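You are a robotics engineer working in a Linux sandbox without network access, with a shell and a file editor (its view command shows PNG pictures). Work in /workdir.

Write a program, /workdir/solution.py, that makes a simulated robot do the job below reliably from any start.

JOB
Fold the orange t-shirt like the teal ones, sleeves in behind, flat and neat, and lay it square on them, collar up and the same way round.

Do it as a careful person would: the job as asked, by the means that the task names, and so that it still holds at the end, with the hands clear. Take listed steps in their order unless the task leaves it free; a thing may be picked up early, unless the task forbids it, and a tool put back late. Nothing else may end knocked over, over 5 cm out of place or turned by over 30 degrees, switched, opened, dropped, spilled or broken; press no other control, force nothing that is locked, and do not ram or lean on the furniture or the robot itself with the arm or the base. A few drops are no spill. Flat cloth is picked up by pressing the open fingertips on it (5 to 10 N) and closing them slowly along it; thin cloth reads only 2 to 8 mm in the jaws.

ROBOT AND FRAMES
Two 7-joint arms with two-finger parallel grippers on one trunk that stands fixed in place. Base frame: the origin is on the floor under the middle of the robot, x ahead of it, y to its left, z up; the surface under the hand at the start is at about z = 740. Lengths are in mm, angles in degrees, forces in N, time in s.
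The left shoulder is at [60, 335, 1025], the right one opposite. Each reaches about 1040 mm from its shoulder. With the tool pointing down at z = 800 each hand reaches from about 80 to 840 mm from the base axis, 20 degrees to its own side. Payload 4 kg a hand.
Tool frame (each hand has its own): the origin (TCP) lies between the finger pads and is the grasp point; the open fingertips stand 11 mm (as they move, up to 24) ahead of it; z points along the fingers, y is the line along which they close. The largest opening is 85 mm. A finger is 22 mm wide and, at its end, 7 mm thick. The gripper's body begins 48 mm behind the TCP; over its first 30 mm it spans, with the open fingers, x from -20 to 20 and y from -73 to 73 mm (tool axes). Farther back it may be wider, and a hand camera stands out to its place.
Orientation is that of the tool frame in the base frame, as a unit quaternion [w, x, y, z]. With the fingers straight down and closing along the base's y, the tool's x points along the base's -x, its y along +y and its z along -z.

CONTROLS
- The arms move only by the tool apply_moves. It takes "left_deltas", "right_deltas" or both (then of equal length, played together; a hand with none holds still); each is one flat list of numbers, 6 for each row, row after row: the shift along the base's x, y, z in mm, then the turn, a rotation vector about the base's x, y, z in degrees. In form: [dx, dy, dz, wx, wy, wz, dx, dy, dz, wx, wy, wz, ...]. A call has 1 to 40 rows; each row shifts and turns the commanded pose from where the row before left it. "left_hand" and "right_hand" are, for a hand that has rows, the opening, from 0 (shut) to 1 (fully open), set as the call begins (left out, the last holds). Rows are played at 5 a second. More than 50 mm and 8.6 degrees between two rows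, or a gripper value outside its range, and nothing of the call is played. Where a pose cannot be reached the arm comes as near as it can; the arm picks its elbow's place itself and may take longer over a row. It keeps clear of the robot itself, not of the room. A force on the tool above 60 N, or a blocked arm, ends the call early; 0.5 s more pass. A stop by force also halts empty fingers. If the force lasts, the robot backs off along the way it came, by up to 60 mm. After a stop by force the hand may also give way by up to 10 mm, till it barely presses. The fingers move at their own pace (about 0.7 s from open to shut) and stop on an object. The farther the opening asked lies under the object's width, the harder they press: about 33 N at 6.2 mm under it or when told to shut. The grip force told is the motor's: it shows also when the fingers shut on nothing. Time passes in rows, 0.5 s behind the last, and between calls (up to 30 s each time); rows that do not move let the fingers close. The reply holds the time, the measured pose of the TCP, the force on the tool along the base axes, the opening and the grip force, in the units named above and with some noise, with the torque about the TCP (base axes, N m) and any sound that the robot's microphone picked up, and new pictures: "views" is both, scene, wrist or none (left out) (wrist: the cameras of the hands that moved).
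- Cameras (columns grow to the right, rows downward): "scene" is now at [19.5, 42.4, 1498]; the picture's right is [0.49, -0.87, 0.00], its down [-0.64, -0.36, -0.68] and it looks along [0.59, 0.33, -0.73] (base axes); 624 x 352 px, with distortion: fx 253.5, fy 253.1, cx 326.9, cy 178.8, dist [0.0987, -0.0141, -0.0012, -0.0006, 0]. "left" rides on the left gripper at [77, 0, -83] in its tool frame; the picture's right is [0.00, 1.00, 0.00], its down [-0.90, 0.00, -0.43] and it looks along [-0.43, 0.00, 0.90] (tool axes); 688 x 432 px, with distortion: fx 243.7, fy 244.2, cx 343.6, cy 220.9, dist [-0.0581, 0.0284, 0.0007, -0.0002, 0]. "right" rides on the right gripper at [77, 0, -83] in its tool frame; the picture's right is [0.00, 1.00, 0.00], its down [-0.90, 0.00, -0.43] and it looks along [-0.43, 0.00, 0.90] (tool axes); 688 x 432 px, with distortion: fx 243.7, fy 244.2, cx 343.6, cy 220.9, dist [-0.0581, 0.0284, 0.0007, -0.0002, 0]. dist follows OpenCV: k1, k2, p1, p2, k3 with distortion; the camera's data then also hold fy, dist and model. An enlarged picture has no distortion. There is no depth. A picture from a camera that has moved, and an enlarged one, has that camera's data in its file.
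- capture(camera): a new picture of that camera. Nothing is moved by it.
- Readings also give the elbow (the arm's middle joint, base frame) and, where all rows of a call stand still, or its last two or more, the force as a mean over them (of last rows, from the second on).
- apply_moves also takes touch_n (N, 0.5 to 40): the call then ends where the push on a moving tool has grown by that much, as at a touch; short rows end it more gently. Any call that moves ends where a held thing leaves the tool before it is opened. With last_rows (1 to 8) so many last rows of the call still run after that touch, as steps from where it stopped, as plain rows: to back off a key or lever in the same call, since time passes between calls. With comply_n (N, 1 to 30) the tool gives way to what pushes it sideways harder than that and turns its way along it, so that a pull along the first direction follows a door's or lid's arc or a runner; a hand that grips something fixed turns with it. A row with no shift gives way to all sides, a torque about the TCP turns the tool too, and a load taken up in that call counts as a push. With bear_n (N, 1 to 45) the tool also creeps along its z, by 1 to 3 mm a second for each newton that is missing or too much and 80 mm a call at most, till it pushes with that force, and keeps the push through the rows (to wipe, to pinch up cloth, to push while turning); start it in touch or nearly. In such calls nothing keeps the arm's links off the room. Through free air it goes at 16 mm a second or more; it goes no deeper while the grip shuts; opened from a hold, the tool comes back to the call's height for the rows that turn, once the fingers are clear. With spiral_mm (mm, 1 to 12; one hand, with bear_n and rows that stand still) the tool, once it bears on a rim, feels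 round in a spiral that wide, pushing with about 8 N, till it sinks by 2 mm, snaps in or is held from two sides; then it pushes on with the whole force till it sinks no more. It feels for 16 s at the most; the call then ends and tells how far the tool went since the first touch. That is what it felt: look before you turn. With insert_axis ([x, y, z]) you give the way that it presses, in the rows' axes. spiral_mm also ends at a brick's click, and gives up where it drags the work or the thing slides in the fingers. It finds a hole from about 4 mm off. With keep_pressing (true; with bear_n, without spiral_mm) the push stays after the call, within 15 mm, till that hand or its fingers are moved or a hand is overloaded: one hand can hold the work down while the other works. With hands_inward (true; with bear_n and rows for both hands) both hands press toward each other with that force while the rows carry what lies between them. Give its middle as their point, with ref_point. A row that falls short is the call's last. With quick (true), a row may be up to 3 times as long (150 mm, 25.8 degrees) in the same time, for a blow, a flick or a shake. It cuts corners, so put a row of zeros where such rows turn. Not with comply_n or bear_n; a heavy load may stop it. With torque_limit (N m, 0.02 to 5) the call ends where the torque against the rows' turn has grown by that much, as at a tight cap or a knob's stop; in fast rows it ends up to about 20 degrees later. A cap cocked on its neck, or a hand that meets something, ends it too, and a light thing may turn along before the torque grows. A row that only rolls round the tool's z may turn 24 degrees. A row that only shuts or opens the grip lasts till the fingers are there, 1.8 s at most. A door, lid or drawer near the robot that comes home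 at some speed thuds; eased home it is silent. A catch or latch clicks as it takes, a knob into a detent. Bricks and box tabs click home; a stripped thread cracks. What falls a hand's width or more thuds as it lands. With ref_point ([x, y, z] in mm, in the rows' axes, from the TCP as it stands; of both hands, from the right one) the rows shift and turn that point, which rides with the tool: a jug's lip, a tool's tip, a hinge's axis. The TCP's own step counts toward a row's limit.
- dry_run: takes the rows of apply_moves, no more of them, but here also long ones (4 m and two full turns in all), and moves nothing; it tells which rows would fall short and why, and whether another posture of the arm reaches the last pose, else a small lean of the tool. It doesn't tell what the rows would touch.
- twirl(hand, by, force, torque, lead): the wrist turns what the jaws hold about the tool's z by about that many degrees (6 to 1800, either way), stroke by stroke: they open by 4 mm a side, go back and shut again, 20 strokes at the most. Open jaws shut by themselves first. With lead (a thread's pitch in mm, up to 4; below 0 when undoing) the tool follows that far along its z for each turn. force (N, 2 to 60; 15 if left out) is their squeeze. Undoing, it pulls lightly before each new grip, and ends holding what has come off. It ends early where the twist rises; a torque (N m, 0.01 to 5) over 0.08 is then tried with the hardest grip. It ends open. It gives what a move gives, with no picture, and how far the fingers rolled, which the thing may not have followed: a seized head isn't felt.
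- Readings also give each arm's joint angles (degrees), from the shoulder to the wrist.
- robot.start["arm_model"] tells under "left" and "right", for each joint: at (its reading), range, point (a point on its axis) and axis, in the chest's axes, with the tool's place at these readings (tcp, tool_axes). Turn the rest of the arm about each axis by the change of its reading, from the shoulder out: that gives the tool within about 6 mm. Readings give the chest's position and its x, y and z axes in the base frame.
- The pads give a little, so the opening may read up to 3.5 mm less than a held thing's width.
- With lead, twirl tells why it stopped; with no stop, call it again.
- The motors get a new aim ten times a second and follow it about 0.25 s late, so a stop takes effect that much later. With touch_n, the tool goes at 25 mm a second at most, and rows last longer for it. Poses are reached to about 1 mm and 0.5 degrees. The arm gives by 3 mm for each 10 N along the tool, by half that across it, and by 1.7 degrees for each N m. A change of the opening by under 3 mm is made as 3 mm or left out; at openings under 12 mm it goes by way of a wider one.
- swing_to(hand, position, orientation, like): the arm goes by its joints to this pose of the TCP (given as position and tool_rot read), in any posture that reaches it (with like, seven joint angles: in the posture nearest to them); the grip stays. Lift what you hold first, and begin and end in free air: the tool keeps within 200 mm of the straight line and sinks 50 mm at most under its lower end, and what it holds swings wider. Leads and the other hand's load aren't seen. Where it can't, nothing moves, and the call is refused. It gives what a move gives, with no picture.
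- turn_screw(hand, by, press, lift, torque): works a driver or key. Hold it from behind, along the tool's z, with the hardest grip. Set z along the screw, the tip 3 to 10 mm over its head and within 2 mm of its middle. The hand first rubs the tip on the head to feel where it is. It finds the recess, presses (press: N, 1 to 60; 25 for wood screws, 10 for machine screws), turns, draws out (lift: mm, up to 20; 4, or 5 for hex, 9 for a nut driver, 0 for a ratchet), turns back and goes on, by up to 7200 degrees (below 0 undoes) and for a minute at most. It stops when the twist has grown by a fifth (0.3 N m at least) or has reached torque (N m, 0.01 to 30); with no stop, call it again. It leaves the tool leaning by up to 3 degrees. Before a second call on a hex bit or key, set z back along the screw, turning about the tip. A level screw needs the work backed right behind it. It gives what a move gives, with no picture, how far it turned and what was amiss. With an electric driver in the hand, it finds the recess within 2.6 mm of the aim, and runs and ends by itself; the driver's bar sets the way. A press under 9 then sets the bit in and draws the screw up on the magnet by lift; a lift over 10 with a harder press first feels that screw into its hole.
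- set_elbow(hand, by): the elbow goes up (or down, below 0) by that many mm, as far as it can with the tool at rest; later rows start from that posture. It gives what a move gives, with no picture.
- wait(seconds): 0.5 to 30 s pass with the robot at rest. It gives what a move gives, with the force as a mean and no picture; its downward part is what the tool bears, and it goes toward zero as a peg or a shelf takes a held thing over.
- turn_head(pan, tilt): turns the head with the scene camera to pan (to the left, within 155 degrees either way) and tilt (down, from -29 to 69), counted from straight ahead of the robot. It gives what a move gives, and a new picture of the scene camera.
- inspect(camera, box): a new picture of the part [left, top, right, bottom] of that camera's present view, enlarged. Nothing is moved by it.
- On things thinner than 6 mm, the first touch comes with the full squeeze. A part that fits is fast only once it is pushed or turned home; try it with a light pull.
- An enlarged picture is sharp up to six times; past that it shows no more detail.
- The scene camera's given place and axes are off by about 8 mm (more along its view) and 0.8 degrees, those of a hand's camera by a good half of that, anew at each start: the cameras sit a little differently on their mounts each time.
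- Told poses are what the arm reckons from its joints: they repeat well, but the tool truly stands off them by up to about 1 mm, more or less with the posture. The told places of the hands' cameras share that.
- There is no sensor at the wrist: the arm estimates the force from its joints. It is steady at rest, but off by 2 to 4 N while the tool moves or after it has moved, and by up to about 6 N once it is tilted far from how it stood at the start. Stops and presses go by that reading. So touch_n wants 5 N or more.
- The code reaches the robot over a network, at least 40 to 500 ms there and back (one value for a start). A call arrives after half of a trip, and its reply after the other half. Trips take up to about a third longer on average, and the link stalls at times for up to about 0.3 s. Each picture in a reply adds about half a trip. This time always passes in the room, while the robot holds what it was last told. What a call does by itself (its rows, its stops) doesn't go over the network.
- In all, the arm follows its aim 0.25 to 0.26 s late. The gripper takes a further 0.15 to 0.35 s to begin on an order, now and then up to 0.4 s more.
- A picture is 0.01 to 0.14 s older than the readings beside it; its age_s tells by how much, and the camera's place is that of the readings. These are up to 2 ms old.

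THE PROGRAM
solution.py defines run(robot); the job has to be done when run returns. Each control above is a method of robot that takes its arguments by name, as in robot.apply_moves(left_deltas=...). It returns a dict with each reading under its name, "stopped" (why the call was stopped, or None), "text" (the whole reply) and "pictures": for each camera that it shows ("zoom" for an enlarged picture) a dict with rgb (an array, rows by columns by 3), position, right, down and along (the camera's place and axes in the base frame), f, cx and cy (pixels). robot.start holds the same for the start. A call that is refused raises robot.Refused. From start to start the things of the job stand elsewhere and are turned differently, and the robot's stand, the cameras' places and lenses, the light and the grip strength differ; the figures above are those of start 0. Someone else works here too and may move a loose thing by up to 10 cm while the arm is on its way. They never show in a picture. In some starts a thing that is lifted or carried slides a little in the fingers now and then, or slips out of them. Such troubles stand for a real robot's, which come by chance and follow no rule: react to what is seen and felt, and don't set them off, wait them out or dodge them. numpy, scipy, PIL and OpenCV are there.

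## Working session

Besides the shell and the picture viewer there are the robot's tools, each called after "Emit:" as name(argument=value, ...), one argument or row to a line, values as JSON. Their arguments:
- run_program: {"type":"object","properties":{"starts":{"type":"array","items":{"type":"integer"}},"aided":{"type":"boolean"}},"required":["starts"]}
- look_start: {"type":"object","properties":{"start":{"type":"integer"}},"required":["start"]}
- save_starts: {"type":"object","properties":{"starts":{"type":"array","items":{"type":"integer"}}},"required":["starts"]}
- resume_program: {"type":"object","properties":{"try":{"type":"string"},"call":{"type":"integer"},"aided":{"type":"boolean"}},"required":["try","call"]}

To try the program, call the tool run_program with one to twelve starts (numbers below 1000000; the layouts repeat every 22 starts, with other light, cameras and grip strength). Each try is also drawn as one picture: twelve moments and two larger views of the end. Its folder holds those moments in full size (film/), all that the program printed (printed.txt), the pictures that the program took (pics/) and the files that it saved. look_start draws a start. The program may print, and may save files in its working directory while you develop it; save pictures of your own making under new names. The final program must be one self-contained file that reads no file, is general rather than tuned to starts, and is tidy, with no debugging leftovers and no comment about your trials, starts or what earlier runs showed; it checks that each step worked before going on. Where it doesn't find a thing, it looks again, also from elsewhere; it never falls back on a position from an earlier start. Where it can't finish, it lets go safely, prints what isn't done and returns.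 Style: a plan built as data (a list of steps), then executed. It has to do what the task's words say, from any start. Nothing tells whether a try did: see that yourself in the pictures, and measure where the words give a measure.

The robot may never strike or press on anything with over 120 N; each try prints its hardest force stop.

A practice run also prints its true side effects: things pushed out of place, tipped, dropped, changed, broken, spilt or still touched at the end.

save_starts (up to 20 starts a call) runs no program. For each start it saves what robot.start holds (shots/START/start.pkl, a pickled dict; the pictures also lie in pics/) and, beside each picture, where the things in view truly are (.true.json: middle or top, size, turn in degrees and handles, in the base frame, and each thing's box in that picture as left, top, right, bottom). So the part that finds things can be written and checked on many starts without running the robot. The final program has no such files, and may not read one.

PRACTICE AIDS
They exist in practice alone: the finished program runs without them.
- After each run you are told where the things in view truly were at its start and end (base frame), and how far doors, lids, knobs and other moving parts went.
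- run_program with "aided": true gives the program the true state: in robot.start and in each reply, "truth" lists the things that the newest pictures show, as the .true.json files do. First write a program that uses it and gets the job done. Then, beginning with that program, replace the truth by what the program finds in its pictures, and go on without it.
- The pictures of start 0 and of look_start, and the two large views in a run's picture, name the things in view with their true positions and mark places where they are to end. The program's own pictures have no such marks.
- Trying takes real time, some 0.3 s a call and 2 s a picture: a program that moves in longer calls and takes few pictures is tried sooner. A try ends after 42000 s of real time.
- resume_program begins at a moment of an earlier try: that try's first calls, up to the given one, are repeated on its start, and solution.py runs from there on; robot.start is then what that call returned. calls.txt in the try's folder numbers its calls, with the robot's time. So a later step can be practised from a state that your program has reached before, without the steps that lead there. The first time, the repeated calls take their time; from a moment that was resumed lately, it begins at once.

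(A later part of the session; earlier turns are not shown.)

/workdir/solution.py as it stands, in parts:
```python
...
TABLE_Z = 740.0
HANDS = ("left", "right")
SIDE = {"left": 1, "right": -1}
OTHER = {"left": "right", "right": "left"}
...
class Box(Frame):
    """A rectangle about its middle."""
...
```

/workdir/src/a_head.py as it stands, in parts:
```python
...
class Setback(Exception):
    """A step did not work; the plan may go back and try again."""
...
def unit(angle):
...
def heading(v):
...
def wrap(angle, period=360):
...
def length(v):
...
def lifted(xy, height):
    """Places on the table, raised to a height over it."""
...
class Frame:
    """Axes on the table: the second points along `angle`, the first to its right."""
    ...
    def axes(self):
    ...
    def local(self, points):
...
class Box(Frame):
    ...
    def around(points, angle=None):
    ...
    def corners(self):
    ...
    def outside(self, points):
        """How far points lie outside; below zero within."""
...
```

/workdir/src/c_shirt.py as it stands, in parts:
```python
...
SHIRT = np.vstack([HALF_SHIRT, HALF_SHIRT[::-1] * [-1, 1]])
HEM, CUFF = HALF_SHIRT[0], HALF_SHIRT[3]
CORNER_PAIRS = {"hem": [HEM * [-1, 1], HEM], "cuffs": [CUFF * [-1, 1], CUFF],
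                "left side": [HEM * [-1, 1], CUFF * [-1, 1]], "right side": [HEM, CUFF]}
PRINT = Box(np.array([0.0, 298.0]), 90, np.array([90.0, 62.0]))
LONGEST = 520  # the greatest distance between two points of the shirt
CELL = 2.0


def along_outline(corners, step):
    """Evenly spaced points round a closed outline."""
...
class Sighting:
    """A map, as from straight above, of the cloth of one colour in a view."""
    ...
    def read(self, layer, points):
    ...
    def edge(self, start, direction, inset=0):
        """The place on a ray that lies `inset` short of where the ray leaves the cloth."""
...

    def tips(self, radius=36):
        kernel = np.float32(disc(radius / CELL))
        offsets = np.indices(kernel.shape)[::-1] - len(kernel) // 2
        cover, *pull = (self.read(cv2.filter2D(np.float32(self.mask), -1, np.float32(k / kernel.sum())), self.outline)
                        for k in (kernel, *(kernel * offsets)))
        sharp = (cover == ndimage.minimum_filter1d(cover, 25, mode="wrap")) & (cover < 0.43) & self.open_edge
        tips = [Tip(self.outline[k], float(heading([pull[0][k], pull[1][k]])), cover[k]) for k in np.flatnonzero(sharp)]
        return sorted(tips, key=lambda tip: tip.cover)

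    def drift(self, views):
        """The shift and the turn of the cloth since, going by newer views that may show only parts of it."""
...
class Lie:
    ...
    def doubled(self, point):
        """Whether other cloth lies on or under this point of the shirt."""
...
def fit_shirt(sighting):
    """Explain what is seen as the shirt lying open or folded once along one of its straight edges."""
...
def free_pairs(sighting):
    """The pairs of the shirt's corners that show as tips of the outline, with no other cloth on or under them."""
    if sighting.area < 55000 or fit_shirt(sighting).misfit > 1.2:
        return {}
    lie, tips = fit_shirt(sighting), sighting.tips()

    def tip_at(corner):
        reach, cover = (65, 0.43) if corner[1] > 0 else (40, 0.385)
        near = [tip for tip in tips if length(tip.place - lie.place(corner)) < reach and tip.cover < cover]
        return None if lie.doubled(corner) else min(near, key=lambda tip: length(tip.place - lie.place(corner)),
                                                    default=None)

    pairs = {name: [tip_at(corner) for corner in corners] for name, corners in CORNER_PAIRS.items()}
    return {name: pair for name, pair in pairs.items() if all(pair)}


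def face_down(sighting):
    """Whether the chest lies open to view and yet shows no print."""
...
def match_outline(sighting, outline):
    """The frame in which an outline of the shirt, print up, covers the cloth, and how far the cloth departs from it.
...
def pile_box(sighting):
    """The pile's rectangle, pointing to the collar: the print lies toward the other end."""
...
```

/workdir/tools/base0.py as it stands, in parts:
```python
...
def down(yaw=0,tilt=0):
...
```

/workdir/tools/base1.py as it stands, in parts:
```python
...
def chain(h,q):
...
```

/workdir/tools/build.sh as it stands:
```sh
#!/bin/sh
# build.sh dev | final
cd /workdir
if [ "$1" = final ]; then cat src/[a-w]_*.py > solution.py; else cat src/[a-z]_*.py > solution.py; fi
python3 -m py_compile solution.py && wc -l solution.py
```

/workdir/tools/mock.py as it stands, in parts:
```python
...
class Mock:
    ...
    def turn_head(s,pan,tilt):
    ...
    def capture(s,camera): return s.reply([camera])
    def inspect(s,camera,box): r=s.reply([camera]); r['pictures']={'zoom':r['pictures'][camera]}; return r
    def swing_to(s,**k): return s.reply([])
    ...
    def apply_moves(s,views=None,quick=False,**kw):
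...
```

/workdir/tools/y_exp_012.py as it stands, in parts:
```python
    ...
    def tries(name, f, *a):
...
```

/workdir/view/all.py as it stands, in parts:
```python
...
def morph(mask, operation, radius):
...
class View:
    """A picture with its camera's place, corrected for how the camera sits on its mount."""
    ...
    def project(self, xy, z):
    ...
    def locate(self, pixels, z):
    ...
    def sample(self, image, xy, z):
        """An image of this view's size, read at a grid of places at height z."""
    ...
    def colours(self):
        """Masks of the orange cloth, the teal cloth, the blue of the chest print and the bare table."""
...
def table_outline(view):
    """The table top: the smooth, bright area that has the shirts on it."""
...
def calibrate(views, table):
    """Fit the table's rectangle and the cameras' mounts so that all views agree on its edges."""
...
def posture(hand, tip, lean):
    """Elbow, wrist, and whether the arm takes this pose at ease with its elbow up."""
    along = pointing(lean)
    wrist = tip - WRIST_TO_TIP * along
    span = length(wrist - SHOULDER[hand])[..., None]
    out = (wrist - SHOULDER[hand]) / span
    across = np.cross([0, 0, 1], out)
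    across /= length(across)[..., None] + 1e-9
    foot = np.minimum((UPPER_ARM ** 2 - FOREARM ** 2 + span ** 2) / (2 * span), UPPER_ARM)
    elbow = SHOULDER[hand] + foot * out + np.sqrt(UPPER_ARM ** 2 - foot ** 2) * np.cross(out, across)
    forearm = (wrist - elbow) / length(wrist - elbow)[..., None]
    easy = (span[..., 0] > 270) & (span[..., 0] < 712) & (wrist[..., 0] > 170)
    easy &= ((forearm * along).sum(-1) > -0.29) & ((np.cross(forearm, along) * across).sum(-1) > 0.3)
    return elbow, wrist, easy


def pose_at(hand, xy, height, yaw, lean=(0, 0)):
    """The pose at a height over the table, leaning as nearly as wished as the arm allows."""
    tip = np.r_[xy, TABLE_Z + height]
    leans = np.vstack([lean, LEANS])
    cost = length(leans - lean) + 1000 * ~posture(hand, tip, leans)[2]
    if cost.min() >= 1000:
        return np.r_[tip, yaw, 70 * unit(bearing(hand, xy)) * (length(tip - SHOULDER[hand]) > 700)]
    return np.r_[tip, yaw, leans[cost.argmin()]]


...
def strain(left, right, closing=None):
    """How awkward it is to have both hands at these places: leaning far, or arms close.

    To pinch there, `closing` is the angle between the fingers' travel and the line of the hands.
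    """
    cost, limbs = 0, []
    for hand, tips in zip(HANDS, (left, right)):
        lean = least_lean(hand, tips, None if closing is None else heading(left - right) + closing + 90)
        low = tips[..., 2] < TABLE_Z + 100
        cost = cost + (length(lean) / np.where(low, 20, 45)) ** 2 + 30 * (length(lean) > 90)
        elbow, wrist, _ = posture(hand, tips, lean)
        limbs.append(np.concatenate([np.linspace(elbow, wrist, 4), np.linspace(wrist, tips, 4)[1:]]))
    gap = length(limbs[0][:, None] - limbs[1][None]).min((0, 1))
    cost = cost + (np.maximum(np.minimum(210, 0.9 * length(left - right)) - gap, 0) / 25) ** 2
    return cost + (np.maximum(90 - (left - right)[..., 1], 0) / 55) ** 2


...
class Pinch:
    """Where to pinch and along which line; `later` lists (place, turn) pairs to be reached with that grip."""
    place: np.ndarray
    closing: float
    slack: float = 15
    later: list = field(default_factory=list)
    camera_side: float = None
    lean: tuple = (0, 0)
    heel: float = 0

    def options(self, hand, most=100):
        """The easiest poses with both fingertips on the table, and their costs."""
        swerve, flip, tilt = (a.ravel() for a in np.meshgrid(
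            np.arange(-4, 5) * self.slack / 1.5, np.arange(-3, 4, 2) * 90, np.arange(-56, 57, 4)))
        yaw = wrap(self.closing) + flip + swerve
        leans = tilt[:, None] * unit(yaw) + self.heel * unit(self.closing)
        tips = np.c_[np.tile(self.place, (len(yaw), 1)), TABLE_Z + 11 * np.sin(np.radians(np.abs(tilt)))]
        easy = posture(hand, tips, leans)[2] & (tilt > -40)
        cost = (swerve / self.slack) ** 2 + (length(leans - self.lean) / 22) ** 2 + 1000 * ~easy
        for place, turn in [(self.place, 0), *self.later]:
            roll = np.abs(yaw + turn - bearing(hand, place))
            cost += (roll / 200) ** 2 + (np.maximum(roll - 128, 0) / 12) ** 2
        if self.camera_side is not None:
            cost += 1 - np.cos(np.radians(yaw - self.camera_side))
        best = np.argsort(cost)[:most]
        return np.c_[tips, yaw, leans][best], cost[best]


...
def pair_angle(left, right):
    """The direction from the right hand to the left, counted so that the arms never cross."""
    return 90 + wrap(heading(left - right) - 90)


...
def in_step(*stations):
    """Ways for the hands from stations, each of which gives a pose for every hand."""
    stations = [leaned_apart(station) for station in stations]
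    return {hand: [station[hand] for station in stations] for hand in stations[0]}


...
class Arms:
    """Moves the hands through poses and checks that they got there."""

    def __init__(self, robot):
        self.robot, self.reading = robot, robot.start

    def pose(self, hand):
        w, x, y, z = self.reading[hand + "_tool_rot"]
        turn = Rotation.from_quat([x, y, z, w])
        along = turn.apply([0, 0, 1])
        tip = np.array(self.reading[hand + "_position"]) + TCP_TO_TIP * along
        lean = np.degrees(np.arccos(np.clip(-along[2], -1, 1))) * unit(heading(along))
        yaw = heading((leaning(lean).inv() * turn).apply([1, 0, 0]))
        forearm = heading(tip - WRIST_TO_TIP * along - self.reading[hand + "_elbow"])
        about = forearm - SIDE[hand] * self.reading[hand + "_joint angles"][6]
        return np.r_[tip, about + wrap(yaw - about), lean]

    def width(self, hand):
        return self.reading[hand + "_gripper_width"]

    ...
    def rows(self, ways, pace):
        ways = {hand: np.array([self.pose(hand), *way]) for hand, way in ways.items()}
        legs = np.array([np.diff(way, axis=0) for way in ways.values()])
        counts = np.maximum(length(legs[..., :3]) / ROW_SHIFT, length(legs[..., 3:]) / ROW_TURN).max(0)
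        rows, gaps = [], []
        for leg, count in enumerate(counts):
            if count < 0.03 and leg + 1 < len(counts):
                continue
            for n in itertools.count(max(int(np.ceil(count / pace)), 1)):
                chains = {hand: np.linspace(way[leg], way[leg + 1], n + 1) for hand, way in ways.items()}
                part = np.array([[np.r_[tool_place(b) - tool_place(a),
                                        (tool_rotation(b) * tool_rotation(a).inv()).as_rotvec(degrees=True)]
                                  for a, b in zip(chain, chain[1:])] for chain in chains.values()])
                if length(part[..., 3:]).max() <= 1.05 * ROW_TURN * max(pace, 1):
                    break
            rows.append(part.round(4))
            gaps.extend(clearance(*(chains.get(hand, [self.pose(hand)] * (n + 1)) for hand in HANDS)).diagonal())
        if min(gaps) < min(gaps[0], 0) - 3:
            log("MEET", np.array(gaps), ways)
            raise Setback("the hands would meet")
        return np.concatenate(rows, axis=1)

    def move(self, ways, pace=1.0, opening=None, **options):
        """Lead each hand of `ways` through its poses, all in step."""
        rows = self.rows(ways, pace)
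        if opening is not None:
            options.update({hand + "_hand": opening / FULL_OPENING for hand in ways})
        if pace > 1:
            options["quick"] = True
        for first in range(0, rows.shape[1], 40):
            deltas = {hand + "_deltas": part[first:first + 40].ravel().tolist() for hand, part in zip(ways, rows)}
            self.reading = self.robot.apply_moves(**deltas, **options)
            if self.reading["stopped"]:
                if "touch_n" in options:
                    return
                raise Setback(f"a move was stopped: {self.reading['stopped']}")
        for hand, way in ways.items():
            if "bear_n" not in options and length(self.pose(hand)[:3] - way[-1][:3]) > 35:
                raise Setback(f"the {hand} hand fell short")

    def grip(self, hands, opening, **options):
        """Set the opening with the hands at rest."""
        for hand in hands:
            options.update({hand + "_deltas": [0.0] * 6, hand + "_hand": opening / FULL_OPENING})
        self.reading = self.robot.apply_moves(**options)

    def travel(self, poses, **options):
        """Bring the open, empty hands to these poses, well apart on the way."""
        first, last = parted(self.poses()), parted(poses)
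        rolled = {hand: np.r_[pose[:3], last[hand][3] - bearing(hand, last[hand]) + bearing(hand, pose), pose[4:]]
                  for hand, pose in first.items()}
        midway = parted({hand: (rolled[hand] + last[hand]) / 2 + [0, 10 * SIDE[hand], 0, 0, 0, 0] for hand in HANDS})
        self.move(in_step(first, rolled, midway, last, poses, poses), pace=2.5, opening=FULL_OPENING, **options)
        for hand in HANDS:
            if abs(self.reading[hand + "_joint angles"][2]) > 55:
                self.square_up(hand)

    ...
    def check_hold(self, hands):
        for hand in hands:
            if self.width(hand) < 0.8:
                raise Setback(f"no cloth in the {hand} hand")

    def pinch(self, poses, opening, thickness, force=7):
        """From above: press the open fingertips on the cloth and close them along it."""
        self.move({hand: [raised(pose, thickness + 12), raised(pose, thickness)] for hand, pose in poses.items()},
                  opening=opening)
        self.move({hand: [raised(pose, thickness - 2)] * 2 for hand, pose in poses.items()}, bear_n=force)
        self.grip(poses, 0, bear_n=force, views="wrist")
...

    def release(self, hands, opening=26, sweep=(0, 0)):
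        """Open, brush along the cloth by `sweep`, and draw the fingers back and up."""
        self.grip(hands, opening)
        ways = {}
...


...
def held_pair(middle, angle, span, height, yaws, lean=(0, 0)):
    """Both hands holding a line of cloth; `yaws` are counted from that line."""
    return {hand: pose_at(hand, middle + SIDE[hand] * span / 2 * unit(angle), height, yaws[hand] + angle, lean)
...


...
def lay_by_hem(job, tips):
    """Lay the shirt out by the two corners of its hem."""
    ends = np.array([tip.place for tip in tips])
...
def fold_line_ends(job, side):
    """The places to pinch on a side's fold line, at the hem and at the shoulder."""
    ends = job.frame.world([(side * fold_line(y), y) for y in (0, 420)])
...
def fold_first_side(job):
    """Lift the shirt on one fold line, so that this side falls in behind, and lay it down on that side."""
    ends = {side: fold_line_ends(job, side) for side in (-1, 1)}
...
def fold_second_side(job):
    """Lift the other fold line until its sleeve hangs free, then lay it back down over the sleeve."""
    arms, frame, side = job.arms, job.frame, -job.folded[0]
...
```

```bash
cd /workdir && cat > tools/sub.py <<'E'
def sub(path, a, b):
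    path='/workdir/src/'+path if '/' not in path else path
    s=open(path).read(); assert s.count(a)==1,(path,a,s.count(a)); open(path,'w').write(s.replace(a,b))
E
python3 - <<'E'
exec(open('/workdir/tools/sub.py').read())
c='c_shirt.py'
sub(c,'def tips(self, radius=36):','def tips(self, bluntest=0.43, radius=36):')
sub(c,'(cover < 0.43) & self.open_edge','(cover < bluntest) & self.open_edge')
sub(c,'''    if sighting.area < 55000 or fit_shirt(sighting).misfit > 1.2:
        return {}
    lie, tips = fit_shirt(sighting), sighting.tips()

    def tip_at(corner):
        reach, cover = (65, 0.43) if corner[1] > 0 else (40, 0.385)
        near = [tip for tip in tips if length(tip.place - lie.place(corner)) < reach and tip.cover < cover]
        return None if lie.doubled(corner) else min(near, key=lambda tip: length(tip.place - lie.place(corner)),
                                                    default=None)
''','''    if sighting.area < 65000 or fit_shirt(sighting).misfit > 1:
        return {}
    lie, tips = fit_shirt(sighting), sighting.tips(0.48)

    def tip_at(corner):
        place, (reach, cover) = lie.place(corner), (80, 0.48) if corner[1] > 0 else (40, 0.385)
        near = [tip for tip in tips if length(tip.place - place) < reach and tip.cover < cover]
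        return None if lie.doubled(corner) else min(near, key=lambda tip: length(tip.place - place), default=None)
''')
E
cat > src/d_arms.py <<'E'
# ---------------------------------------------------------------- arms
# A pose is [x, y, z, yaw, lean_x, lean_y]: the place of the shut fingertips, the side on
# which the hand camera sits, and how the fingers lean away from straight down.

SHOULDER = {hand: np.array([60.0, 335.0 * SIDE[hand], 1025.0]) for hand in HANDS}
UPPER_ARM, FOREARM, WRIST_TO_TIP, TCP_TO_TIP = 421.0, 314.0, 334.0, 24.0
WRIST_REACH, TIP_REACH = 728.0, 1057.0
FULL_OPENING = 85.0
ROW_SHIFT, ROW_TURN = 44.0, 8.0
LEANS = np.array([p for p in itertools.product(range(-84, 85, 4), repeat=2) if np.hypot(*p) <= 85], float)

# Balls that enclose a hand: place in the tool's axes from the fingertips, and radius.
HAND_BALLS = np.array([(0, 25, -15, 25), (0, -25, -15, 25), (0, 42, -78, 32), (0, -42, -78, 32), (0, 0, -135, 48),
                       *((75, y, -120, 27) for y in (-68, -23, 23, 68)), (55, 0, -195, 42),
                       *((0, 0, z, 50) for z in (-200, -270, -334))], float)
BALL_RADII = np.r_[HAND_BALLS[:, 3], 4 * [88], 3 * [55]]  # hand, upper arm, forearm


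def pointing(lean):
    tilt = np.radians(length(lean))[..., None]
    return np.concatenate([np.sin(tilt) * unit(heading(lean)), -np.cos(tilt)], -1)


def leaning(lean):
    return Rotation.from_rotvec(lean @ [[0, -1, 0], [1, 0, 0]], degrees=True)


def tool_rotation(pose):
    rolled = Rotation.from_rotvec(pose[..., 3:4] * [0, 0, 1], degrees=True)
    return leaning(pose[..., 4:]) * rolled * Rotation.from_rotvec([np.pi, 0, 0])


def tool_place(pose):
    return pose[:3] - TCP_TO_TIP * pointing(pose[4:])


def corner_drop(lean):
    """How far the lowest corner of leaning fingertips lies under their middle."""
    return 11 * np.sin(np.radians(length(lean)))


def bearing(hand, place):
    return heading(np.asarray(place)[..., :2] - SHOULDER[hand][:2])


def posture(hand, tip, lean):
    """Elbow, wrist, and whether the arm takes this pose at ease with its elbow up."""
    along = pointing(lean)
    wrist = tip - WRIST_TO_TIP * along
    span = length(wrist - SHOULDER[hand])[..., None]
    out = (wrist - SHOULDER[hand]) / span
    across = np.cross([0, 0, 1], out)
    across /= length(across)[..., None] + 1e-9
    foot = np.minimum((UPPER_ARM ** 2 - FOREARM ** 2 + span ** 2) / (2 * span), UPPER_ARM)
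    elbow = SHOULDER[hand] + foot * out + np.sqrt(UPPER_ARM ** 2 - foot ** 2) * np.cross(out, across)
    forearm = (wrist - elbow) / length(wrist - elbow)[..., None]
    easy = (span[..., 0] > 270) & (span[..., 0] < 712) & (wrist[..., 0] > 170)
    easy &= ((forearm * along).sum(-1) > -0.29) & ((np.cross(forearm, along) * across).sum(-1) > 0.3)
    return elbow, wrist, easy


def pose_at(hand, xy, height, yaw, lean=(0, 0)):
    """The pose at a height over the table, leaning as nearly as wished as the arm allows."""
    tip, leans = lifted(xy, height), np.vstack([lean, LEANS])
    _, wrist, easy = posture(hand, tip, leans)
    short = np.maximum(length(wrist - SHOULDER[hand]) - WRIST_REACH, 0)
    return np.r_[tip, yaw, leans[np.argmin(length(leans - lean) + 1000 * ~easy + 50 * short)]]


def least_lean(hand, tips, line=None):
    """The smallest lean out or in, roughly along `line` if given, that reaches each place; 120 where none does."""
    tips = np.asarray(tips, float)
    off = 0 if line is None else wrap(bearing(hand, tips) - line, 180)
    out = unit(bearing(hand, tips) - off + np.clip(off, -15, 15))
    tilt = np.full(tips.shape[:-1], 120.0)
    for trial in sorted(range(-18, 67, 6), key=abs, reverse=True):
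        tilt = np.where(posture(hand, tips, trial * out)[2], trial, tilt)
    return tilt[..., None] * out


def strain(left, right, closing=None):
    """How awkward it is to have both hands at these places: leaning far, or arms close.

    To pinch there, `closing` is the angle between the fingers' travel and the line of the hands.
    """
    cost, limbs = 0, []
    for hand, tips in zip(HANDS, (left, right)):
        lean = least_lean(hand, tips, None if closing is None else heading(left - right) + closing + 90)
        low = tips[..., 2] < TABLE_Z + 100
        cost = cost + (length(lean) / np.where(low, 20, 45)) ** 2 + 30 * (length(lean) > 90)
        elbow, wrist, _ = posture(hand, tips, lean)
        limbs.append(np.concatenate([np.linspace(elbow, wrist, 4), np.linspace(wrist, tips, 4)[1:]]))
    gap = length(limbs[0][:, None] - limbs[1][None]).min((0, 1))
    cost = cost + (np.maximum(np.minimum(210, 0.9 * length(left - right)) - gap, 0) / 25) ** 2
    return cost + (np.maximum(90 - (left - right)[..., 1], 0) / 55) ** 2


def balls(hand, poses):
    """The middles of the balls that enclose a hand and its arm, for each of some poses."""
    poses = np.array(poses)
    elbow, wrist, _ = posture(hand, poses[:, :3], poses[:, 4:])
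    arm = np.concatenate([np.linspace(SHOULDER[hand], elbow, 5)[:4], np.linspace(elbow, wrist, 4)[:3]])
    tool = poses[:, None, :3] + HAND_BALLS[:, :3] @ tool_rotation(poses).inv().as_matrix()
    return np.float32(np.concatenate([tool, arm.swapaxes(0, 1)], 1))


def clearance(lefts, rights):
    """The gap between the two hands and arms, for each of some left poses with each of some right ones."""
    gaps = length(balls("left", lefts)[:, None, :, None] - balls("right", rights)[None, :, None])
    return (gaps - np.float32(BALL_RADII[:, None] + BALL_RADII)).min((2, 3))


def easiest(options):
    """From each hand's poses and their costs, the cheapest that keep clear of each other, and the cost."""
    if len(options) == 1:
        (hand, (poses, costs)), = options.items()
        return {hand: poses[0]}, costs[0]
    (lefts, left_costs), (rights, right_costs) = (options[hand] for hand in HANDS)
    gap = clearance(lefts, rights)
    cost = left_costs[:, None] + right_costs + (np.maximum(32 - gap, 0) / 15) ** 2 + 1000 * (gap < 10)
    left, right = np.unravel_index(cost.argmin(), cost.shape)
    return {"left": lefts[left], "right": rights[right]}, cost.min()


@dataclass
class Pinch:
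    """Where to pinch and along which line; `later` lists (place, turn) pairs to be reached with that grip."""
    place: np.ndarray
    closing: float
    slack: float = 15
    later: list = field(default_factory=list)
    camera_side: float = None
    lean: tuple = (0, 0)

    def options(self, hand, most=120):
        """The easiest poses with both fingertips on the table, and their costs."""
        swerve, flip, tilt = (a.ravel() for a in np.meshgrid(
            np.arange(-4, 5) * self.slack / 1.5, np.arange(-3, 4, 2) * 90, np.arange(-56, 57, 4)))
        yaw = wrap(self.closing) + flip + swerve
        leans = tilt[:, None] * unit(yaw)
        tips = lifted(np.tile(self.place, (len(yaw), 1)), corner_drop(leans))
        easy = posture(hand, tips, leans)[2] & (tilt > -40)
        cost = (swerve / self.slack) ** 2 + (length(leans - self.lean) / 22) ** 2 + 1000 * ~easy
        for place, turn in [(self.place, 0), *self.later]:
            roll = np.abs(yaw + turn - bearing(hand, place))
            cost += (roll / 200) ** 2 + (np.maximum(roll - 128, 0) / 12) ** 2
        if self.camera_side is not None:
            cost += 1 - np.cos(np.radians(yaw - self.camera_side))
        best = np.argsort(cost)[:most]
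        return np.c_[tips, yaw, leans][best], cost[best]


def pinch_poses(pinches):
    return easiest({hand: pinch.options(hand) for hand, pinch in pinches.items()})


def raised(pose, by):
    return pose + [0, 0, by, 0, 0, 0]


def shifted(hand, pose, by=(0, 0), up=0):
    return pose_at(hand, pose[:2] + by, pose[2] - TABLE_Z + up, pose[3], pose[4:])


def pair_angle(left, right):
    """The direction from the right hand to the left, counted so that the arms never cross."""
    return 90 + wrap(heading(left - right) - 90)


def parted(poses, apart=290, height=125):
    """The two poses, moved so far from each other and from the table that either hand can roll freely."""
    line = poses["left"][:2] - poses["right"][:2]
    step = max(apart - length(line), 0) / 2 * unit(heading(line))
    return {hand: shifted(hand, pose, SIDE[hand] * step, max(TABLE_Z + height - pose[2], 0))
            for hand, pose in poses.items()}


def leaned_apart(poses):
    """The poses, leaning away from each other if the hands or arms would be too close."""
    if len(poses) < 2 or clearance([poses["left"]], [poses["right"]]).min() > 18:
        return poses
    changes, options = 1.5 * LEANS[length(LEANS) < 27], {}
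    for hand, pose in poses.items():
        possible = changes[posture(hand, pose[:3], pose[4:] + changes)[2] | ~changes.any(1)]
        options[hand] = pose + np.pad(possible, ((0, 0), (4, 0))), (length(possible) / 16) ** 2
    return easiest(options)[0]


def in_step(*stations):
    """Ways for the hands from stations, each of which gives a pose for every hand."""
    stations = [leaned_apart(station) for station in stations]
    return {hand: [station[hand] for station in stations] for hand in stations[0]}


class Arms:
    """Moves the hands through poses and checks that they got there."""

    def __init__(self, robot):
        self.robot, self.reading = robot, robot.start

    def pose(self, hand):
        w, x, y, z = self.reading[hand + "_tool_rot"]
        turn = Rotation.from_quat([x, y, z, w])
        along = turn.apply([0, 0, 1])
        tip = np.array(self.reading[hand + "_position"]) + TCP_TO_TIP * along
        lean = np.degrees(np.arccos(np.clip(-along[2], -1, 1))) * unit(heading(along))
        yaw = heading((leaning(lean).inv() * turn).apply([1, 0, 0]))
        forearm = heading(tip - WRIST_TO_TIP * along - self.reading[hand + "_elbow"])
        about = forearm - SIDE[hand] * self.reading[hand + "_joint angles"][6]
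        return np.r_[tip, about + wrap(yaw - about), lean]

    def poses(self):
        return {hand: self.pose(hand) for hand in HANDS}

    def span(self):
        return length(self.pose("left")[:3] - self.pose("right")[:3])

    def width(self, hand):
        return self.reading[hand + "_gripper_width"]

    def holds(self, hand):
        return 0.8 < self.width(hand) < 20

    def check_hold(self, hands):
        for hand in hands:
            if not self.holds(hand):
                raise Setback(f"no cloth in the {hand} hand")

    def rows(self, ways, pace):
        ways = {hand: np.array([self.pose(hand), *way]) for hand, way in ways.items()}
        legs = np.array([np.diff(way, axis=0) for way in ways.values()])
        counts = np.maximum(length(legs[..., :3]) / ROW_SHIFT, length(legs[..., 3:]) / ROW_TURN).max(0)
        rows, gaps = [], []
        for leg, count in enumerate(counts):
            if count < 0.03 and leg + 1 < len(counts):
                continue
            for n in itertools.count(max(int(np.ceil(count / pace)), 1)):
                chains = {hand: np.linspace(way[leg], way[leg + 1], n + 1) for hand, way in ways.items()}
                part = np.array([[np.r_[tool_place(b) - tool_place(a),
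                                        (tool_rotation(b) * tool_rotation(a).inv()).as_rotvec(degrees=True)]
                                  for a, b in zip(chain, chain[1:])] for chain in chains.values()])
                if length(part[..., 3:]).max() <= 1.05 * ROW_TURN * max(pace, 1):
                    break
            rows.append(part.round(4))
            gaps.extend(clearance(*(chains.get(hand, [self.pose(hand)] * (n + 1)) for hand in HANDS)).diagonal())
        if min(gaps) < min(gaps[0], 0) - 3:
            raise Setback("the hands would meet")
        return np.concatenate(rows, axis=1)

    def move(self, ways, pace=1.0, opening=None, **options):
        """Lead each hand of `ways` through its poses, all in step."""
        rows = self.rows(ways, pace)
        if opening is not None:
            options.update({hand + "_hand": opening / FULL_OPENING for hand in ways})
        if pace > 1:
            options["quick"] = True
        for first in range(0, rows.shape[1], 40):
            deltas = {hand + "_deltas": part[first:first + 40].ravel().tolist() for hand, part in zip(ways, rows)}
            self.reading = self.robot.apply_moves(**deltas, **options)
            if self.reading["stopped"]:
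                raise Setback(f"a move ended early ({self.reading['stopped']})")
        for hand, way in ways.items():
            if "bear_n" not in options and length(self.pose(hand)[:3] - way[-1][:3]) > 35:
                raise Setback(f"the {hand} hand fell short")

    def grip(self, hands, opening, **options):
        """Set the opening with the hands at rest."""
        for hand in hands:
            options.update({hand + "_deltas": [0.0] * 6, hand + "_hand": opening / FULL_OPENING})
        self.reading = self.robot.apply_moves(**options)

    def travel(self, poses, **options):
        """Bring the open, empty hands to these poses, well apart on the way."""
        first, last = parted(self.poses()), parted(poses)
        rolled = {hand: np.r_[pose[:3], last[hand][3] - bearing(hand, last[hand]) + bearing(hand, pose), pose[4:]]
                  for hand, pose in first.items()}
        midway = parted({hand: (rolled[hand] + last[hand]) / 2 + [0, 10 * SIDE[hand], 0, 0, 0, 0] for hand in HANDS})
        self.move(in_step(first, rolled, midway, last), pace=2.5, opening=FULL_OPENING)
        for hand in HANDS:
            if not -60 < SIDE[hand] * self.reading[hand + "_joint angles"][2] < 42:
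                self.square_up(hand)
        self.move(in_step(poses, poses), pace=2, **options)

    def square_up(self, hand):
        """Bring an arm that has swung its elbow far round back to its plain posture."""
        pose = self.pose(hand)
        x, y, z, w = tool_rotation(pose).as_quat()
        toward = float(bearing(hand, posture(hand, pose[:3], pose[4:])[1]))
        like = [-SIDE[hand] * toward, 30, 0, 80, 0, 70, SIDE[hand] * (toward - float(pose[3]))]
        with contextlib.suppress(self.robot.Refused):
            self.reading = self.robot.swing_to(hand=hand, position=tool_place(pose).tolist(),
                                               orientation=[w, x, y, z], like=like)

    def stretch(self, angle, expected):
        """Move the hands apart along a line until the cloth between them pulls; gives their distance then.

        The force reading is noisy, so a pull short of the expected distance only counts if it comes twice.
        """
        found = 0
        for _ in range(4):
            steps = np.r_[np.full(int(np.clip((LONGEST - self.span()) / 10, 1, 39)), 5.0), -2]
            rows = {hand + "_deltas": np.outer(SIDE[hand] * steps, np.r_[unit(angle), 0, 0, 0, 0]).ravel().tolist()
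                    for hand in HANDS}
            self.reading = self.robot.apply_moves(**rows, touch_n=5, last_rows=1)
            self.check_hold(HANDS)
            if self.span() < found + 30:
                break
            found = self.span()
            if found > expected:
                break
        return found

    def pinch(self, poses, opening, thickness, force):
        """From above: press the open fingertips on the cloth and close them along it."""
        self.move({hand: [raised(pose, thickness + 12), raised(pose, thickness)] for hand, pose in poses.items()},
                  opening=opening)
        self.move({hand: [raised(pose, thickness - 2)] * 2 for hand, pose in poses.items()}, bear_n=force)
        self.grip(poses, 0, bear_n=force)

    def release(self, hands, opening=26, sweep=(0, 0)):
        """Open, brush along the cloth by `sweep`, and draw the fingers back and up."""
        self.grip(hands, opening)
        poses = {hand: shifted(hand, self.pose(hand), sweep) for hand in hands}
        back = {hand: -30 * pointing(pose[4:]) for hand, pose in poses.items()}
        self.move(in_step(poses, *({hand: shifted(hand, poses[hand], back[hand][:2], back[hand][2] + up)
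                                    for hand in hands} for up in (5, 48))))


E
cat > src/e_plan.py <<'E'
# ---------------------------------------------------------------- where to work

def share_out(a, b, height=0, closing=None):
    """The cost of giving way `a` to the left hand and `b` to the right, and the other way round."""
    a, b = lifted(a, height), lifted(b, height)
    return np.stack([strain(a, b, closing).max(-1), strain(b, a, closing).max(-1)])


def handed(pinches):
    """Two pinches, each given to the hand that does it with less strain."""
    a, b = (pinch.place[None] for pinch in pinches)
    choices = [dict(zip(hands, pinches)) for hands in (HANDS, HANDS[::-1])]
    return choices[np.argmin(share_out(a, b) + [pinch_poses(choice)[1] for choice in choices])]


def hands_at(pile):
    """The hands for the pile's left and right side, such that the arms don't cross."""
    return HANDS if unit(pile.angle) @ (pile.origin + [400, 0]) > 0 else HANDS[::-1]


class Sites:
    """The frames in which an outline fits on the table clear of the pile, and a cost for tight ones."""

    def __init__(self, table, pile, outline, most=900):
        self.table, self.pile, outline = table, pile, np.asarray(outline, float)
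        points = np.concatenate([np.linspace(a, b, 5) for a, b in zip(outline, np.roll(outline, 1, 0))])
        points = np.vstack([points, (points + outline.mean(0)) / 2])
        x, y, angle = (a.ravel() for a in np.meshgrid(
            np.arange(380, 720, 25), np.arange(-600, 601, 30), np.arange(-180, 180, 15)))
        self.angle, self.axes = angle, unit(np.stack([angle - 90, angle], -1))
        self.origin = np.c_[x, y] - outline.mean(0) @ self.axes
        cost = self.tightness(points)
        keep = np.argsort(cost + np.hypot(x - 450, y) / 400)[:most]
        self.angle, self.axes, self.origin, self.cost = angle[keep], self.axes[keep], self.origin[keep], cost[keep]

    def world(self, points):
        return self.origin[:, None] + np.asarray(points, float) @ self.axes

    def tightness(self, points, wanted=45):
        places = self.world(points)
        room = np.minimum(-self.table.outside(places).max(1), self.pile.outside(places).min(1) - 15)
        return (np.maximum(wanted - room, 0) / 20) ** 2

    def pinching(self, a, b, closing=90):
        """The cost of pinching at `a` with the left hand and `b` with the right, and the other way round."""
        return share_out(self.world([a]), self.world([b]), 0, closing)

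    def frame(self, index):
        return Frame(self.origin[index], float(self.angle[index]))


def laying_site(sites, half, drop, later, way=None):
    """Where to lay out cloth held `half` to either side of a site's origin, and the line of the hands there.

    With `way` 0 the left hand has the end on the site's left, with 1 the other. `later` is a cost for each site.
    """
    run = drop + 50
    ways = [sites.world([(x, run), (x, run / 2), (x, 0)]) for x in (-half, half)]
    angles = 90 + wrap(sites.angle + np.array([[90], [-90]]) - 90)
    costs = share_out(*ways, [drop, drop / 2, 0]) + (np.maximum(np.abs(angles - 90) - 70, 0) / 12) ** 2
    costs += sites.cost + sites.tightness([(-80, run), (0, run), (80, run)], 20) + later
    if way is not None:
        costs[1 - way] = np.inf
    way, index = np.unravel_index(costs.argmin(), costs.shape)
    return sites.frame(index), float(angles[way, index])


def keeping_face(left, right, body):
    """The way of laying out that leaves the same face up, for a shirt that lies toward `body` from the hands."""
    return int((body - left) @ unit(heading(left - right) + 90) > 0)


E
cat > src/f_job.py <<'E'
# ---------------------------------------------------------------- looking and taking hold

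class Job:
    """The robot and what it knows of the table, the pile and the shirt."""

    def __init__(self, robot):
        self.robot, self.arms = robot, Arms(robot)
        self.mounts = {camera: np.zeros(6) for camera in ("scene",) + HANDS}
        self.table = self.pile = self.pile_height = None
        self.teal = self.shirt = None  # the latest sightings
        self.frame, self.folded = None, ()  # the spread shirt's frame, and which of its sides are folded
        self.tries = Counter()

    def views(self, reading):
        return [View(camera, picture, self.mounts[camera]) for camera, picture in reading["pictures"].items()]

    def aside(self, hand, places):
        """A pose in which a hand waits, clear of these places."""
        out = max(SIDE[hand] * place[1] for place in places) + 350
        end = (SIDE[hand] * self.table.corners()[:, 1]).max()
        place = np.array([380, SIDE[hand] * max(350, min(out, end))])
        return pose_at(hand, place, 300, bearing(hand, place))

    def go(self, poses, **options):
        """Bring hands to poses; a hand with none waits aside."""
        self.arms.travel({hand: poses[hand] if hand in poses else self.aside(hand, poses.values()) for hand in HANDS},
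                         **options)

    def view_over(self, place, distance, yaw=None):
        """A picture from the nearer hand, held over a place."""
        hand = "left" if place[1] > 0 else "right"
        toward = bearing(hand, place)
        yaw = toward if yaw is None else toward + wrap(yaw - toward, 180)
        tips = lifted(place - (70 - 0.07 * distance) * unit(yaw), 0) - distance * pointing(LEANS)
        best = (length(LEANS) + 1000 * ~posture(hand, tips, LEANS)[2]).argmin()
        self.go({hand: np.r_[tips[best], yaw, LEANS[best]]})
        return self.views(self.robot.capture(camera=hand))[0]

    def enlarged(self, sighting):
        view = sighting.view
        pixels = view.project(sighting.outline, sighting.z)
        box = np.r_[np.maximum(pixels.min(0) - 20, 0), np.minimum(pixels.max(0) + 20, view.rgb.shape[1::-1])]
        reply = self.robot.inspect(camera=view.camera, box=box.astype(int).tolist())
        view = View(view.camera, reply["pictures"]["zoom"], self.mounts[view.camera])
        return Sighting(view, sighting.colour, sighting.centre, sighting.z, self.table)

    def look(self, colour, near, height, distance, yaw=None):
        """Map a cloth from above, moving the camera until all of it is in view."""
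        for more in (0, 50, 100):
            sighting = Sighting(self.view_over(near, distance + more, yaw), colour, near, TABLE_Z + height, self.table)
            if sighting.open_edge.all():
                return self.enlarged(sighting)
            near = Box.around(sighting.outline).origin
        raise Setback(f"the {colour} cloth is not in full view")

    def look_at_shirt(self, near, distance=530, yaw=None):
        height = self.pile_height + 10 if self.pile.outside(near) < 0 else 4
        self.shirt = self.look("orange", near, height, distance, yaw)

    def look_at_pile(self, near):
        self.teal = self.look("teal", near, 0.7 * (self.pile_height or 0), 330)
        self.pile = pile_box(self.teal)

    def spot(self, colour, views):
        """The middle of the cloth of this colour on the table, if the views show any."""
        places = np.concatenate([view.locate(np.argwhere(morph(view.colours()[colour], cv2.MORPH_OPEN, 2))[:, ::-1],
                                             TABLE_Z + 25) for view in views])
        places = places[self.table.outside(places) < 0]
        return np.median(places, 0) if len(places) > 200 else None

    def search(self, colour):
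        """Look over the table from the head and both hands, then also to the sides, until the cloth shows."""
        for pan in (0, 35, -35):
            self.robot.turn_head(pan=pan, tilt=56)
            self.go({hand: overlooking(hand, pan) for hand in HANDS}, views="both")
            place = self.spot(colour, self.views(self.arms.reading))
            if place is not None:
                return place
        raise Setback(f"no {colour} cloth is to be seen on the table")

    def take(self, pinches, opening, thickness=3, hover=70, force=7, thinnest=0.8):
        """Pinch the shirt if it still lies as seen, a second time where too little was caught; gives the poses."""
        arms = self.arms
        poses, cost = pinch_poses(pinches)
        if cost >= 1000:
            raise Setback("the cloth cannot be reached there")
        self.go({hand: shifted(hand, pose, up=hover) for hand, pose in poses.items()}, views="wrist")
        shift, turn = self.shirt.drift(self.views(arms.reading))
        if length(shift) > 14 or abs(turn) > 4:
            raise Setback("the shirt no longer lies where it was seen")
        arms.pinch(poses, opening, thickness, force)
        thin = [hand for hand in poses if arms.width(hand) < thinnest]
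        if thin:
            arms.grip(thin, opening)
            arms.move({hand: [raised(poses[hand], thickness + 20)] for hand in thin})
            arms.pinch({hand: poses[hand] for hand in thin}, opening + 12, thickness, force + 2)
        arms.check_hold(poses)
        return poses


def overlooking(hand, pan=0):
    """A pose from which a hand's camera sees much of the table."""
    return pose_at(hand, [476, 380 * SIDE[hand] + 3 * pan], 437, pan, 15 * unit(pan))


def find_table(job):
    """Measure the table, and learn from its edges how the cameras sit on their mounts."""
    arms = job.arms
    views = job.views(job.robot.start)
    yaws = {hand: arms.pose(hand)[3] for hand in HANDS}
    arms.move({hand: [pose_at(hand, [430, 330 * SIDE[hand]], 386, share * yaws[hand]) for share in (1, 0.5, 0.5)]
               for hand in HANDS}, pace=2.5, views="wrist")
    views += job.views(arms.reading)
    arms.move({hand: 2 * [overlooking(hand)] for hand in HANDS}, pace=2.5, views="wrist")
    views += job.views(arms.reading)
    for pan in (0, 25, -25):
        views += job.views(job.robot.turn_head(pan=pan, tilt=56))
        table = table_outline(views[-1])
        if table is not None:
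            job.table, job.mounts = calibrate(views, table)
            return
    raise Setback("the table is not in view")


def find_pile(job):
    """Measure the pile; its height comes from seeing the print on it from two places."""
    if job.table is None:
        find_table(job)
    job.look_at_pile(job.search("teal"))
    first, hand = job.teal, job.teal.view.camera
    job.go({hand: shifted(hand, job.arms.pose(hand), (0, -150 * SIDE[hand]))})
    view = job.views(job.robot.capture(camera=hand))[0]
    second = job.enlarged(Sighting(view, "teal", first.centre, first.z, job.table))
    if len(second.print) < 0.8 * len(first.print):
        raise Setback("the pile is not in full view")
    heights = np.arange(150.0)
    a, b = (seen.view.locate(seen.view.project(seen.print.mean(0), seen.z), TABLE_Z + heights[:, None])
            for seen in (first, second))
    height = heights[length(a - b).argmin()] + COLLAR_RISE
    job.pile = pile_box(Sighting(first.view, "teal", first.centre, TABLE_Z + 0.7 * height, job.table))
    job.pile_height = height


def find_shirt(job):
    job.look_at_shirt(job.search("orange"), 440)


E
python3 - <<'E'
exec(open('/workdir/tools/sub.py').read())
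sub('c_shirt.py','CELL = 2.0\n','COLLAR_RISE = 6  # how far the collar of a folded shirt stands above its chest\nCELL = 2.0\n')
E
cat > src/g_steps.py <<'E'
# ---------------------------------------------------------------- spreading

def trail(job, hand):
    """Let the shirt hang from one hand, then draw it out in a line on the table and let go."""
    arms, other = job.arms, OTHER[hand]
    sites = Sites(job.table, job.pile, [(-70, -20), (70, -20), (130, LONGEST), (-130, LONGEST)])
    way, heights = [(0, LONGEST), (0, LONGEST / 2), (0, 30), (0, 0)], [LONGEST + 10, LONGEST / 2 - 15, 25, 8]
    cost = sites.cost + sites.pinching((0, 0), (0, LONGEST - 40)).min(0)
    site = sites.frame(np.argmin(cost + (length(least_lean(hand, lifted(sites.world(way), heights))).max(1) / 25) ** 2))
    pose = arms.pose(hand)
    roll, waiting = pose[3] - bearing(hand, pose), job.aside(other, [pose, *site.world(way)])
    clear = parted(arms.poses())
    waiting[3] += clear[other][3] - bearing(other, clear[other])
    aloft = SHOULDER[hand][:2] + min(length(pose[:2] - SHOULDER[hand][:2]), 700) * unit(bearing(hand, pose))
    arms.move(in_step(clear, *({hand: pose_at(hand, place, height, bearing(hand, place) + roll), other: waiting}
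                               for place, height in zip([aloft, *site.world(way)], [LONGEST + 60, *heights]))))
    arms.release([hand])
    return site.world((0, LONGEST / 2))


def tip_pinch(tip, centre, inset=17):
    return Pinch(tip.place + inset * unit(tip.inward), tip.inward + 90, 35, camera_side=heading(tip.place - centre))


def shake_out(job):
    """Take the shirt by one tip, near the collar if it is folded, so that all its folds fall out."""
    shirt, pile = job.shirt, job.pile
    collar = unit(pile.angle) * (pile.outside(shirt.centre) < 0)
    choices = [({hand: tip_pinch(tip, shirt.centre, 12)}, tip) for tip in shirt.tips(0.48) for hand in HANDS
               if job.table.outside(tip.place) < -5]
    if not choices:
        raise Setback("the shirt shows no tip to take it by")
    pinches, tip = min(choices, key=lambda c: pinch_poses(c[0])[1] + 20 * c[1].cover - c[1].place @ collar / 5)
    (hand, pinch), = pinches.items()
    thickness = job.pile_height + 25 if pile.outside(pinch.place) < 30 else 8
    job.take(pinches, 30, thickness, hover=150)
    job.look_at_shirt(trail(job, hand), 570)


def held_pair(middle, angle, span, height, yaws):
    """Both hands holding a line of cloth; `yaws` are counted from that line."""
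    poses = {hand: pose_at(hand, middle + SIDE[hand] * span / 2 * unit(angle), height, yaws[hand] + angle)
             for hand in HANDS}
    return {hand: raised(pose, corner_drop(pose[4:])) for hand, pose in poses.items()}


def lay_out(job, pinches, site, angle, drop, span, stretch, **grip):
    """Lift the shirt at two places and lay it out toward the site's origin.

    The hands go `span` apart or, with `stretch`, as far as the cloth lets them.
    """
    arms = job.arms
    left, right = (pinches[hand].place for hand in HANDS)
    middle, apart, first, run = (left + right) / 2, length(left - right), pair_angle(left, right), drop + 50
    for hand in HANDS:
        pinches[hand].later = [(site.world((0, y)) + SIDE[hand] * 160 * unit(angle), angle - first) for y in (0, run)]
    poses = job.take(pinches, **grip)
    yaws = {hand: poses[hand][3] - first for hand in HANDS}
    aloft, turned = (middle + site.world((0, run))) / 2, np.clip((first + angle) / 2, 50, 130)
    aloft[0] = min(aloft[0], 520)
    slack = np.clip(apart - 25, min(apart + 20, 230), 440) if stretch else span
    arms.move(in_step({hand: shifted(hand, poses[hand], -SIDE[hand] * unit(first), 80) for hand in HANDS},
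                      held_pair(aloft, turned, slack, drop + 15, yaws)))
    arms.check_hold(HANDS)
    if stretch:
        span = arms.stretch(turned, span)
    arms.move(in_step(*(held_pair(place, line, span, drop + 15, yaws)
                        for place, line in ((aloft, turned), (site.world((0, run)), angle)))))
    arms.check_hold(HANDS)
    arms.move(in_step(*(held_pair(site.world((0, y)), angle, span, height, yaws)
                        for y, height in ((run / 2 + 15, drop / 2), (50, 30), (0, 7)))))
    arms.release(HANDS)


def farthest_tips(shirt):
    return max(itertools.combinations(shirt.tips(), 2), key=lambda pair: length(pair[0].place - pair[1].place),
               default=None)


def open_out(job):
    """Lay the shirt out by two of its corners, print up, or failing those by the two tips farthest apart."""
    shirt, way = job.shirt, None
    pairs = {name: pair for name, pair in free_pairs(shirt).items() if name != "hem"}
    name = next(iter(pairs), None)
    given = [tip_pinch(tip, shirt.centre) for tip in pairs.get(name) or farthest_tips(shirt)]
    pinches = handed(given)
    if name:
        left, right = CORNER_PAIRS[name][::1 if pinches["left"] is given[0] else -1]
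        way = keeping_face(left, right, np.array([0, 200])) ^ face_down(shirt)
    elif len(shirt.print) > 50:  # between the sleeves, the print lies to one side and the body to the other
        way = 1 - keeping_face(pinches["left"].place, pinches["right"].place, shirt.print.mean(0))
    sites = Sites(job.table, job.pile, [(-230, -20), (230, -20), (180, 330), (-180, 330)])
    later = sites.pinching((-140, 280), (140, 280), 0).min(0) + sites.pinching((-220, 0), (220, 0)).min(0) / 4
    site, angle = laying_site(sites, 210, 360, later, way)
    lay_out(job, pinches, site, angle, 360, 410, stretch=True, opening=30, hover=140)
    job.look_at_shirt(site.world((0, 150)), yaw=site.angle)


def lay_by_hem(job):
    """Lay the shirt out by the two corners of its hem."""
    shirt = job.shirt
    ends = np.array([tip.place for tip in free_pairs(shirt)["hem"]])
    up = heading(ends[1] - ends[0]) + 90
    hem = Frame(ends.mean(0), up if (shirt.centre - ends[0]) @ unit(up) > 0 else up + 180)
    half = length(ends[1] - ends[0]) / 2 - HEM_GRIP[0]
    pinches = handed([Pinch(shirt.edge(hem.world((x, 40)), hem.angle + 180, HEM_GRIP[1]), hem.angle + 90, 20)
                      for x in (-half, half)])
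    sites = Sites(job.table, job.pile, SHIRT)
    later = np.min([sites.pinching((x, 10), (x, 400)) for x in (-85, 85)], (0, 1))
    way = keeping_face(pinches["left"].place, pinches["right"].place, shirt.centre)
    site, angle = laying_site(sites, 140, 440, later, way)
    lay_out(job, pinches, site, angle, 440, 2 * (HEM[0] - HEM_GRIP[0]) - 8, stretch=True, opening=HEM_OPENING)
    job.look_at_shirt(site.world((0, 205)), 570, site.angle)


HEM_GRIP, HEM_OPENING = (17, 15), 34

# ---------------------------------------------------------------- folding

FOLD_LINE = (74, 85)  # from the middle, at hem and shoulder; wide flaps at the hem stay shut when the strip hangs
SECOND_NARROWER, TAUT, SIDE_OPENING = 7, 6, 38
SECOND_UP = [(0.08, 0.28), (0.42, 0.7), (0.92, 0.93), (0.92, 0.93)]
SECOND_DOWN = [(0.72, 0.78), (0.32, 0.38), (0.08, 0.14), (0, 0.045)]


def fold_line(y):
    return np.interp(y, [0, 420], FOLD_LINE)


def folded_outline(sides):
    outline = along_outline(SHIRT, 6)
    for side in sides:
        outline[:, 0] = side * np.minimum(side * outline[:, 0], fold_line(outline[:, 1]))
    return outline


def fold_line_ends(job, side, narrower=0):
    """The places to pinch on a side's fold line, at the hem and at the shoulder."""
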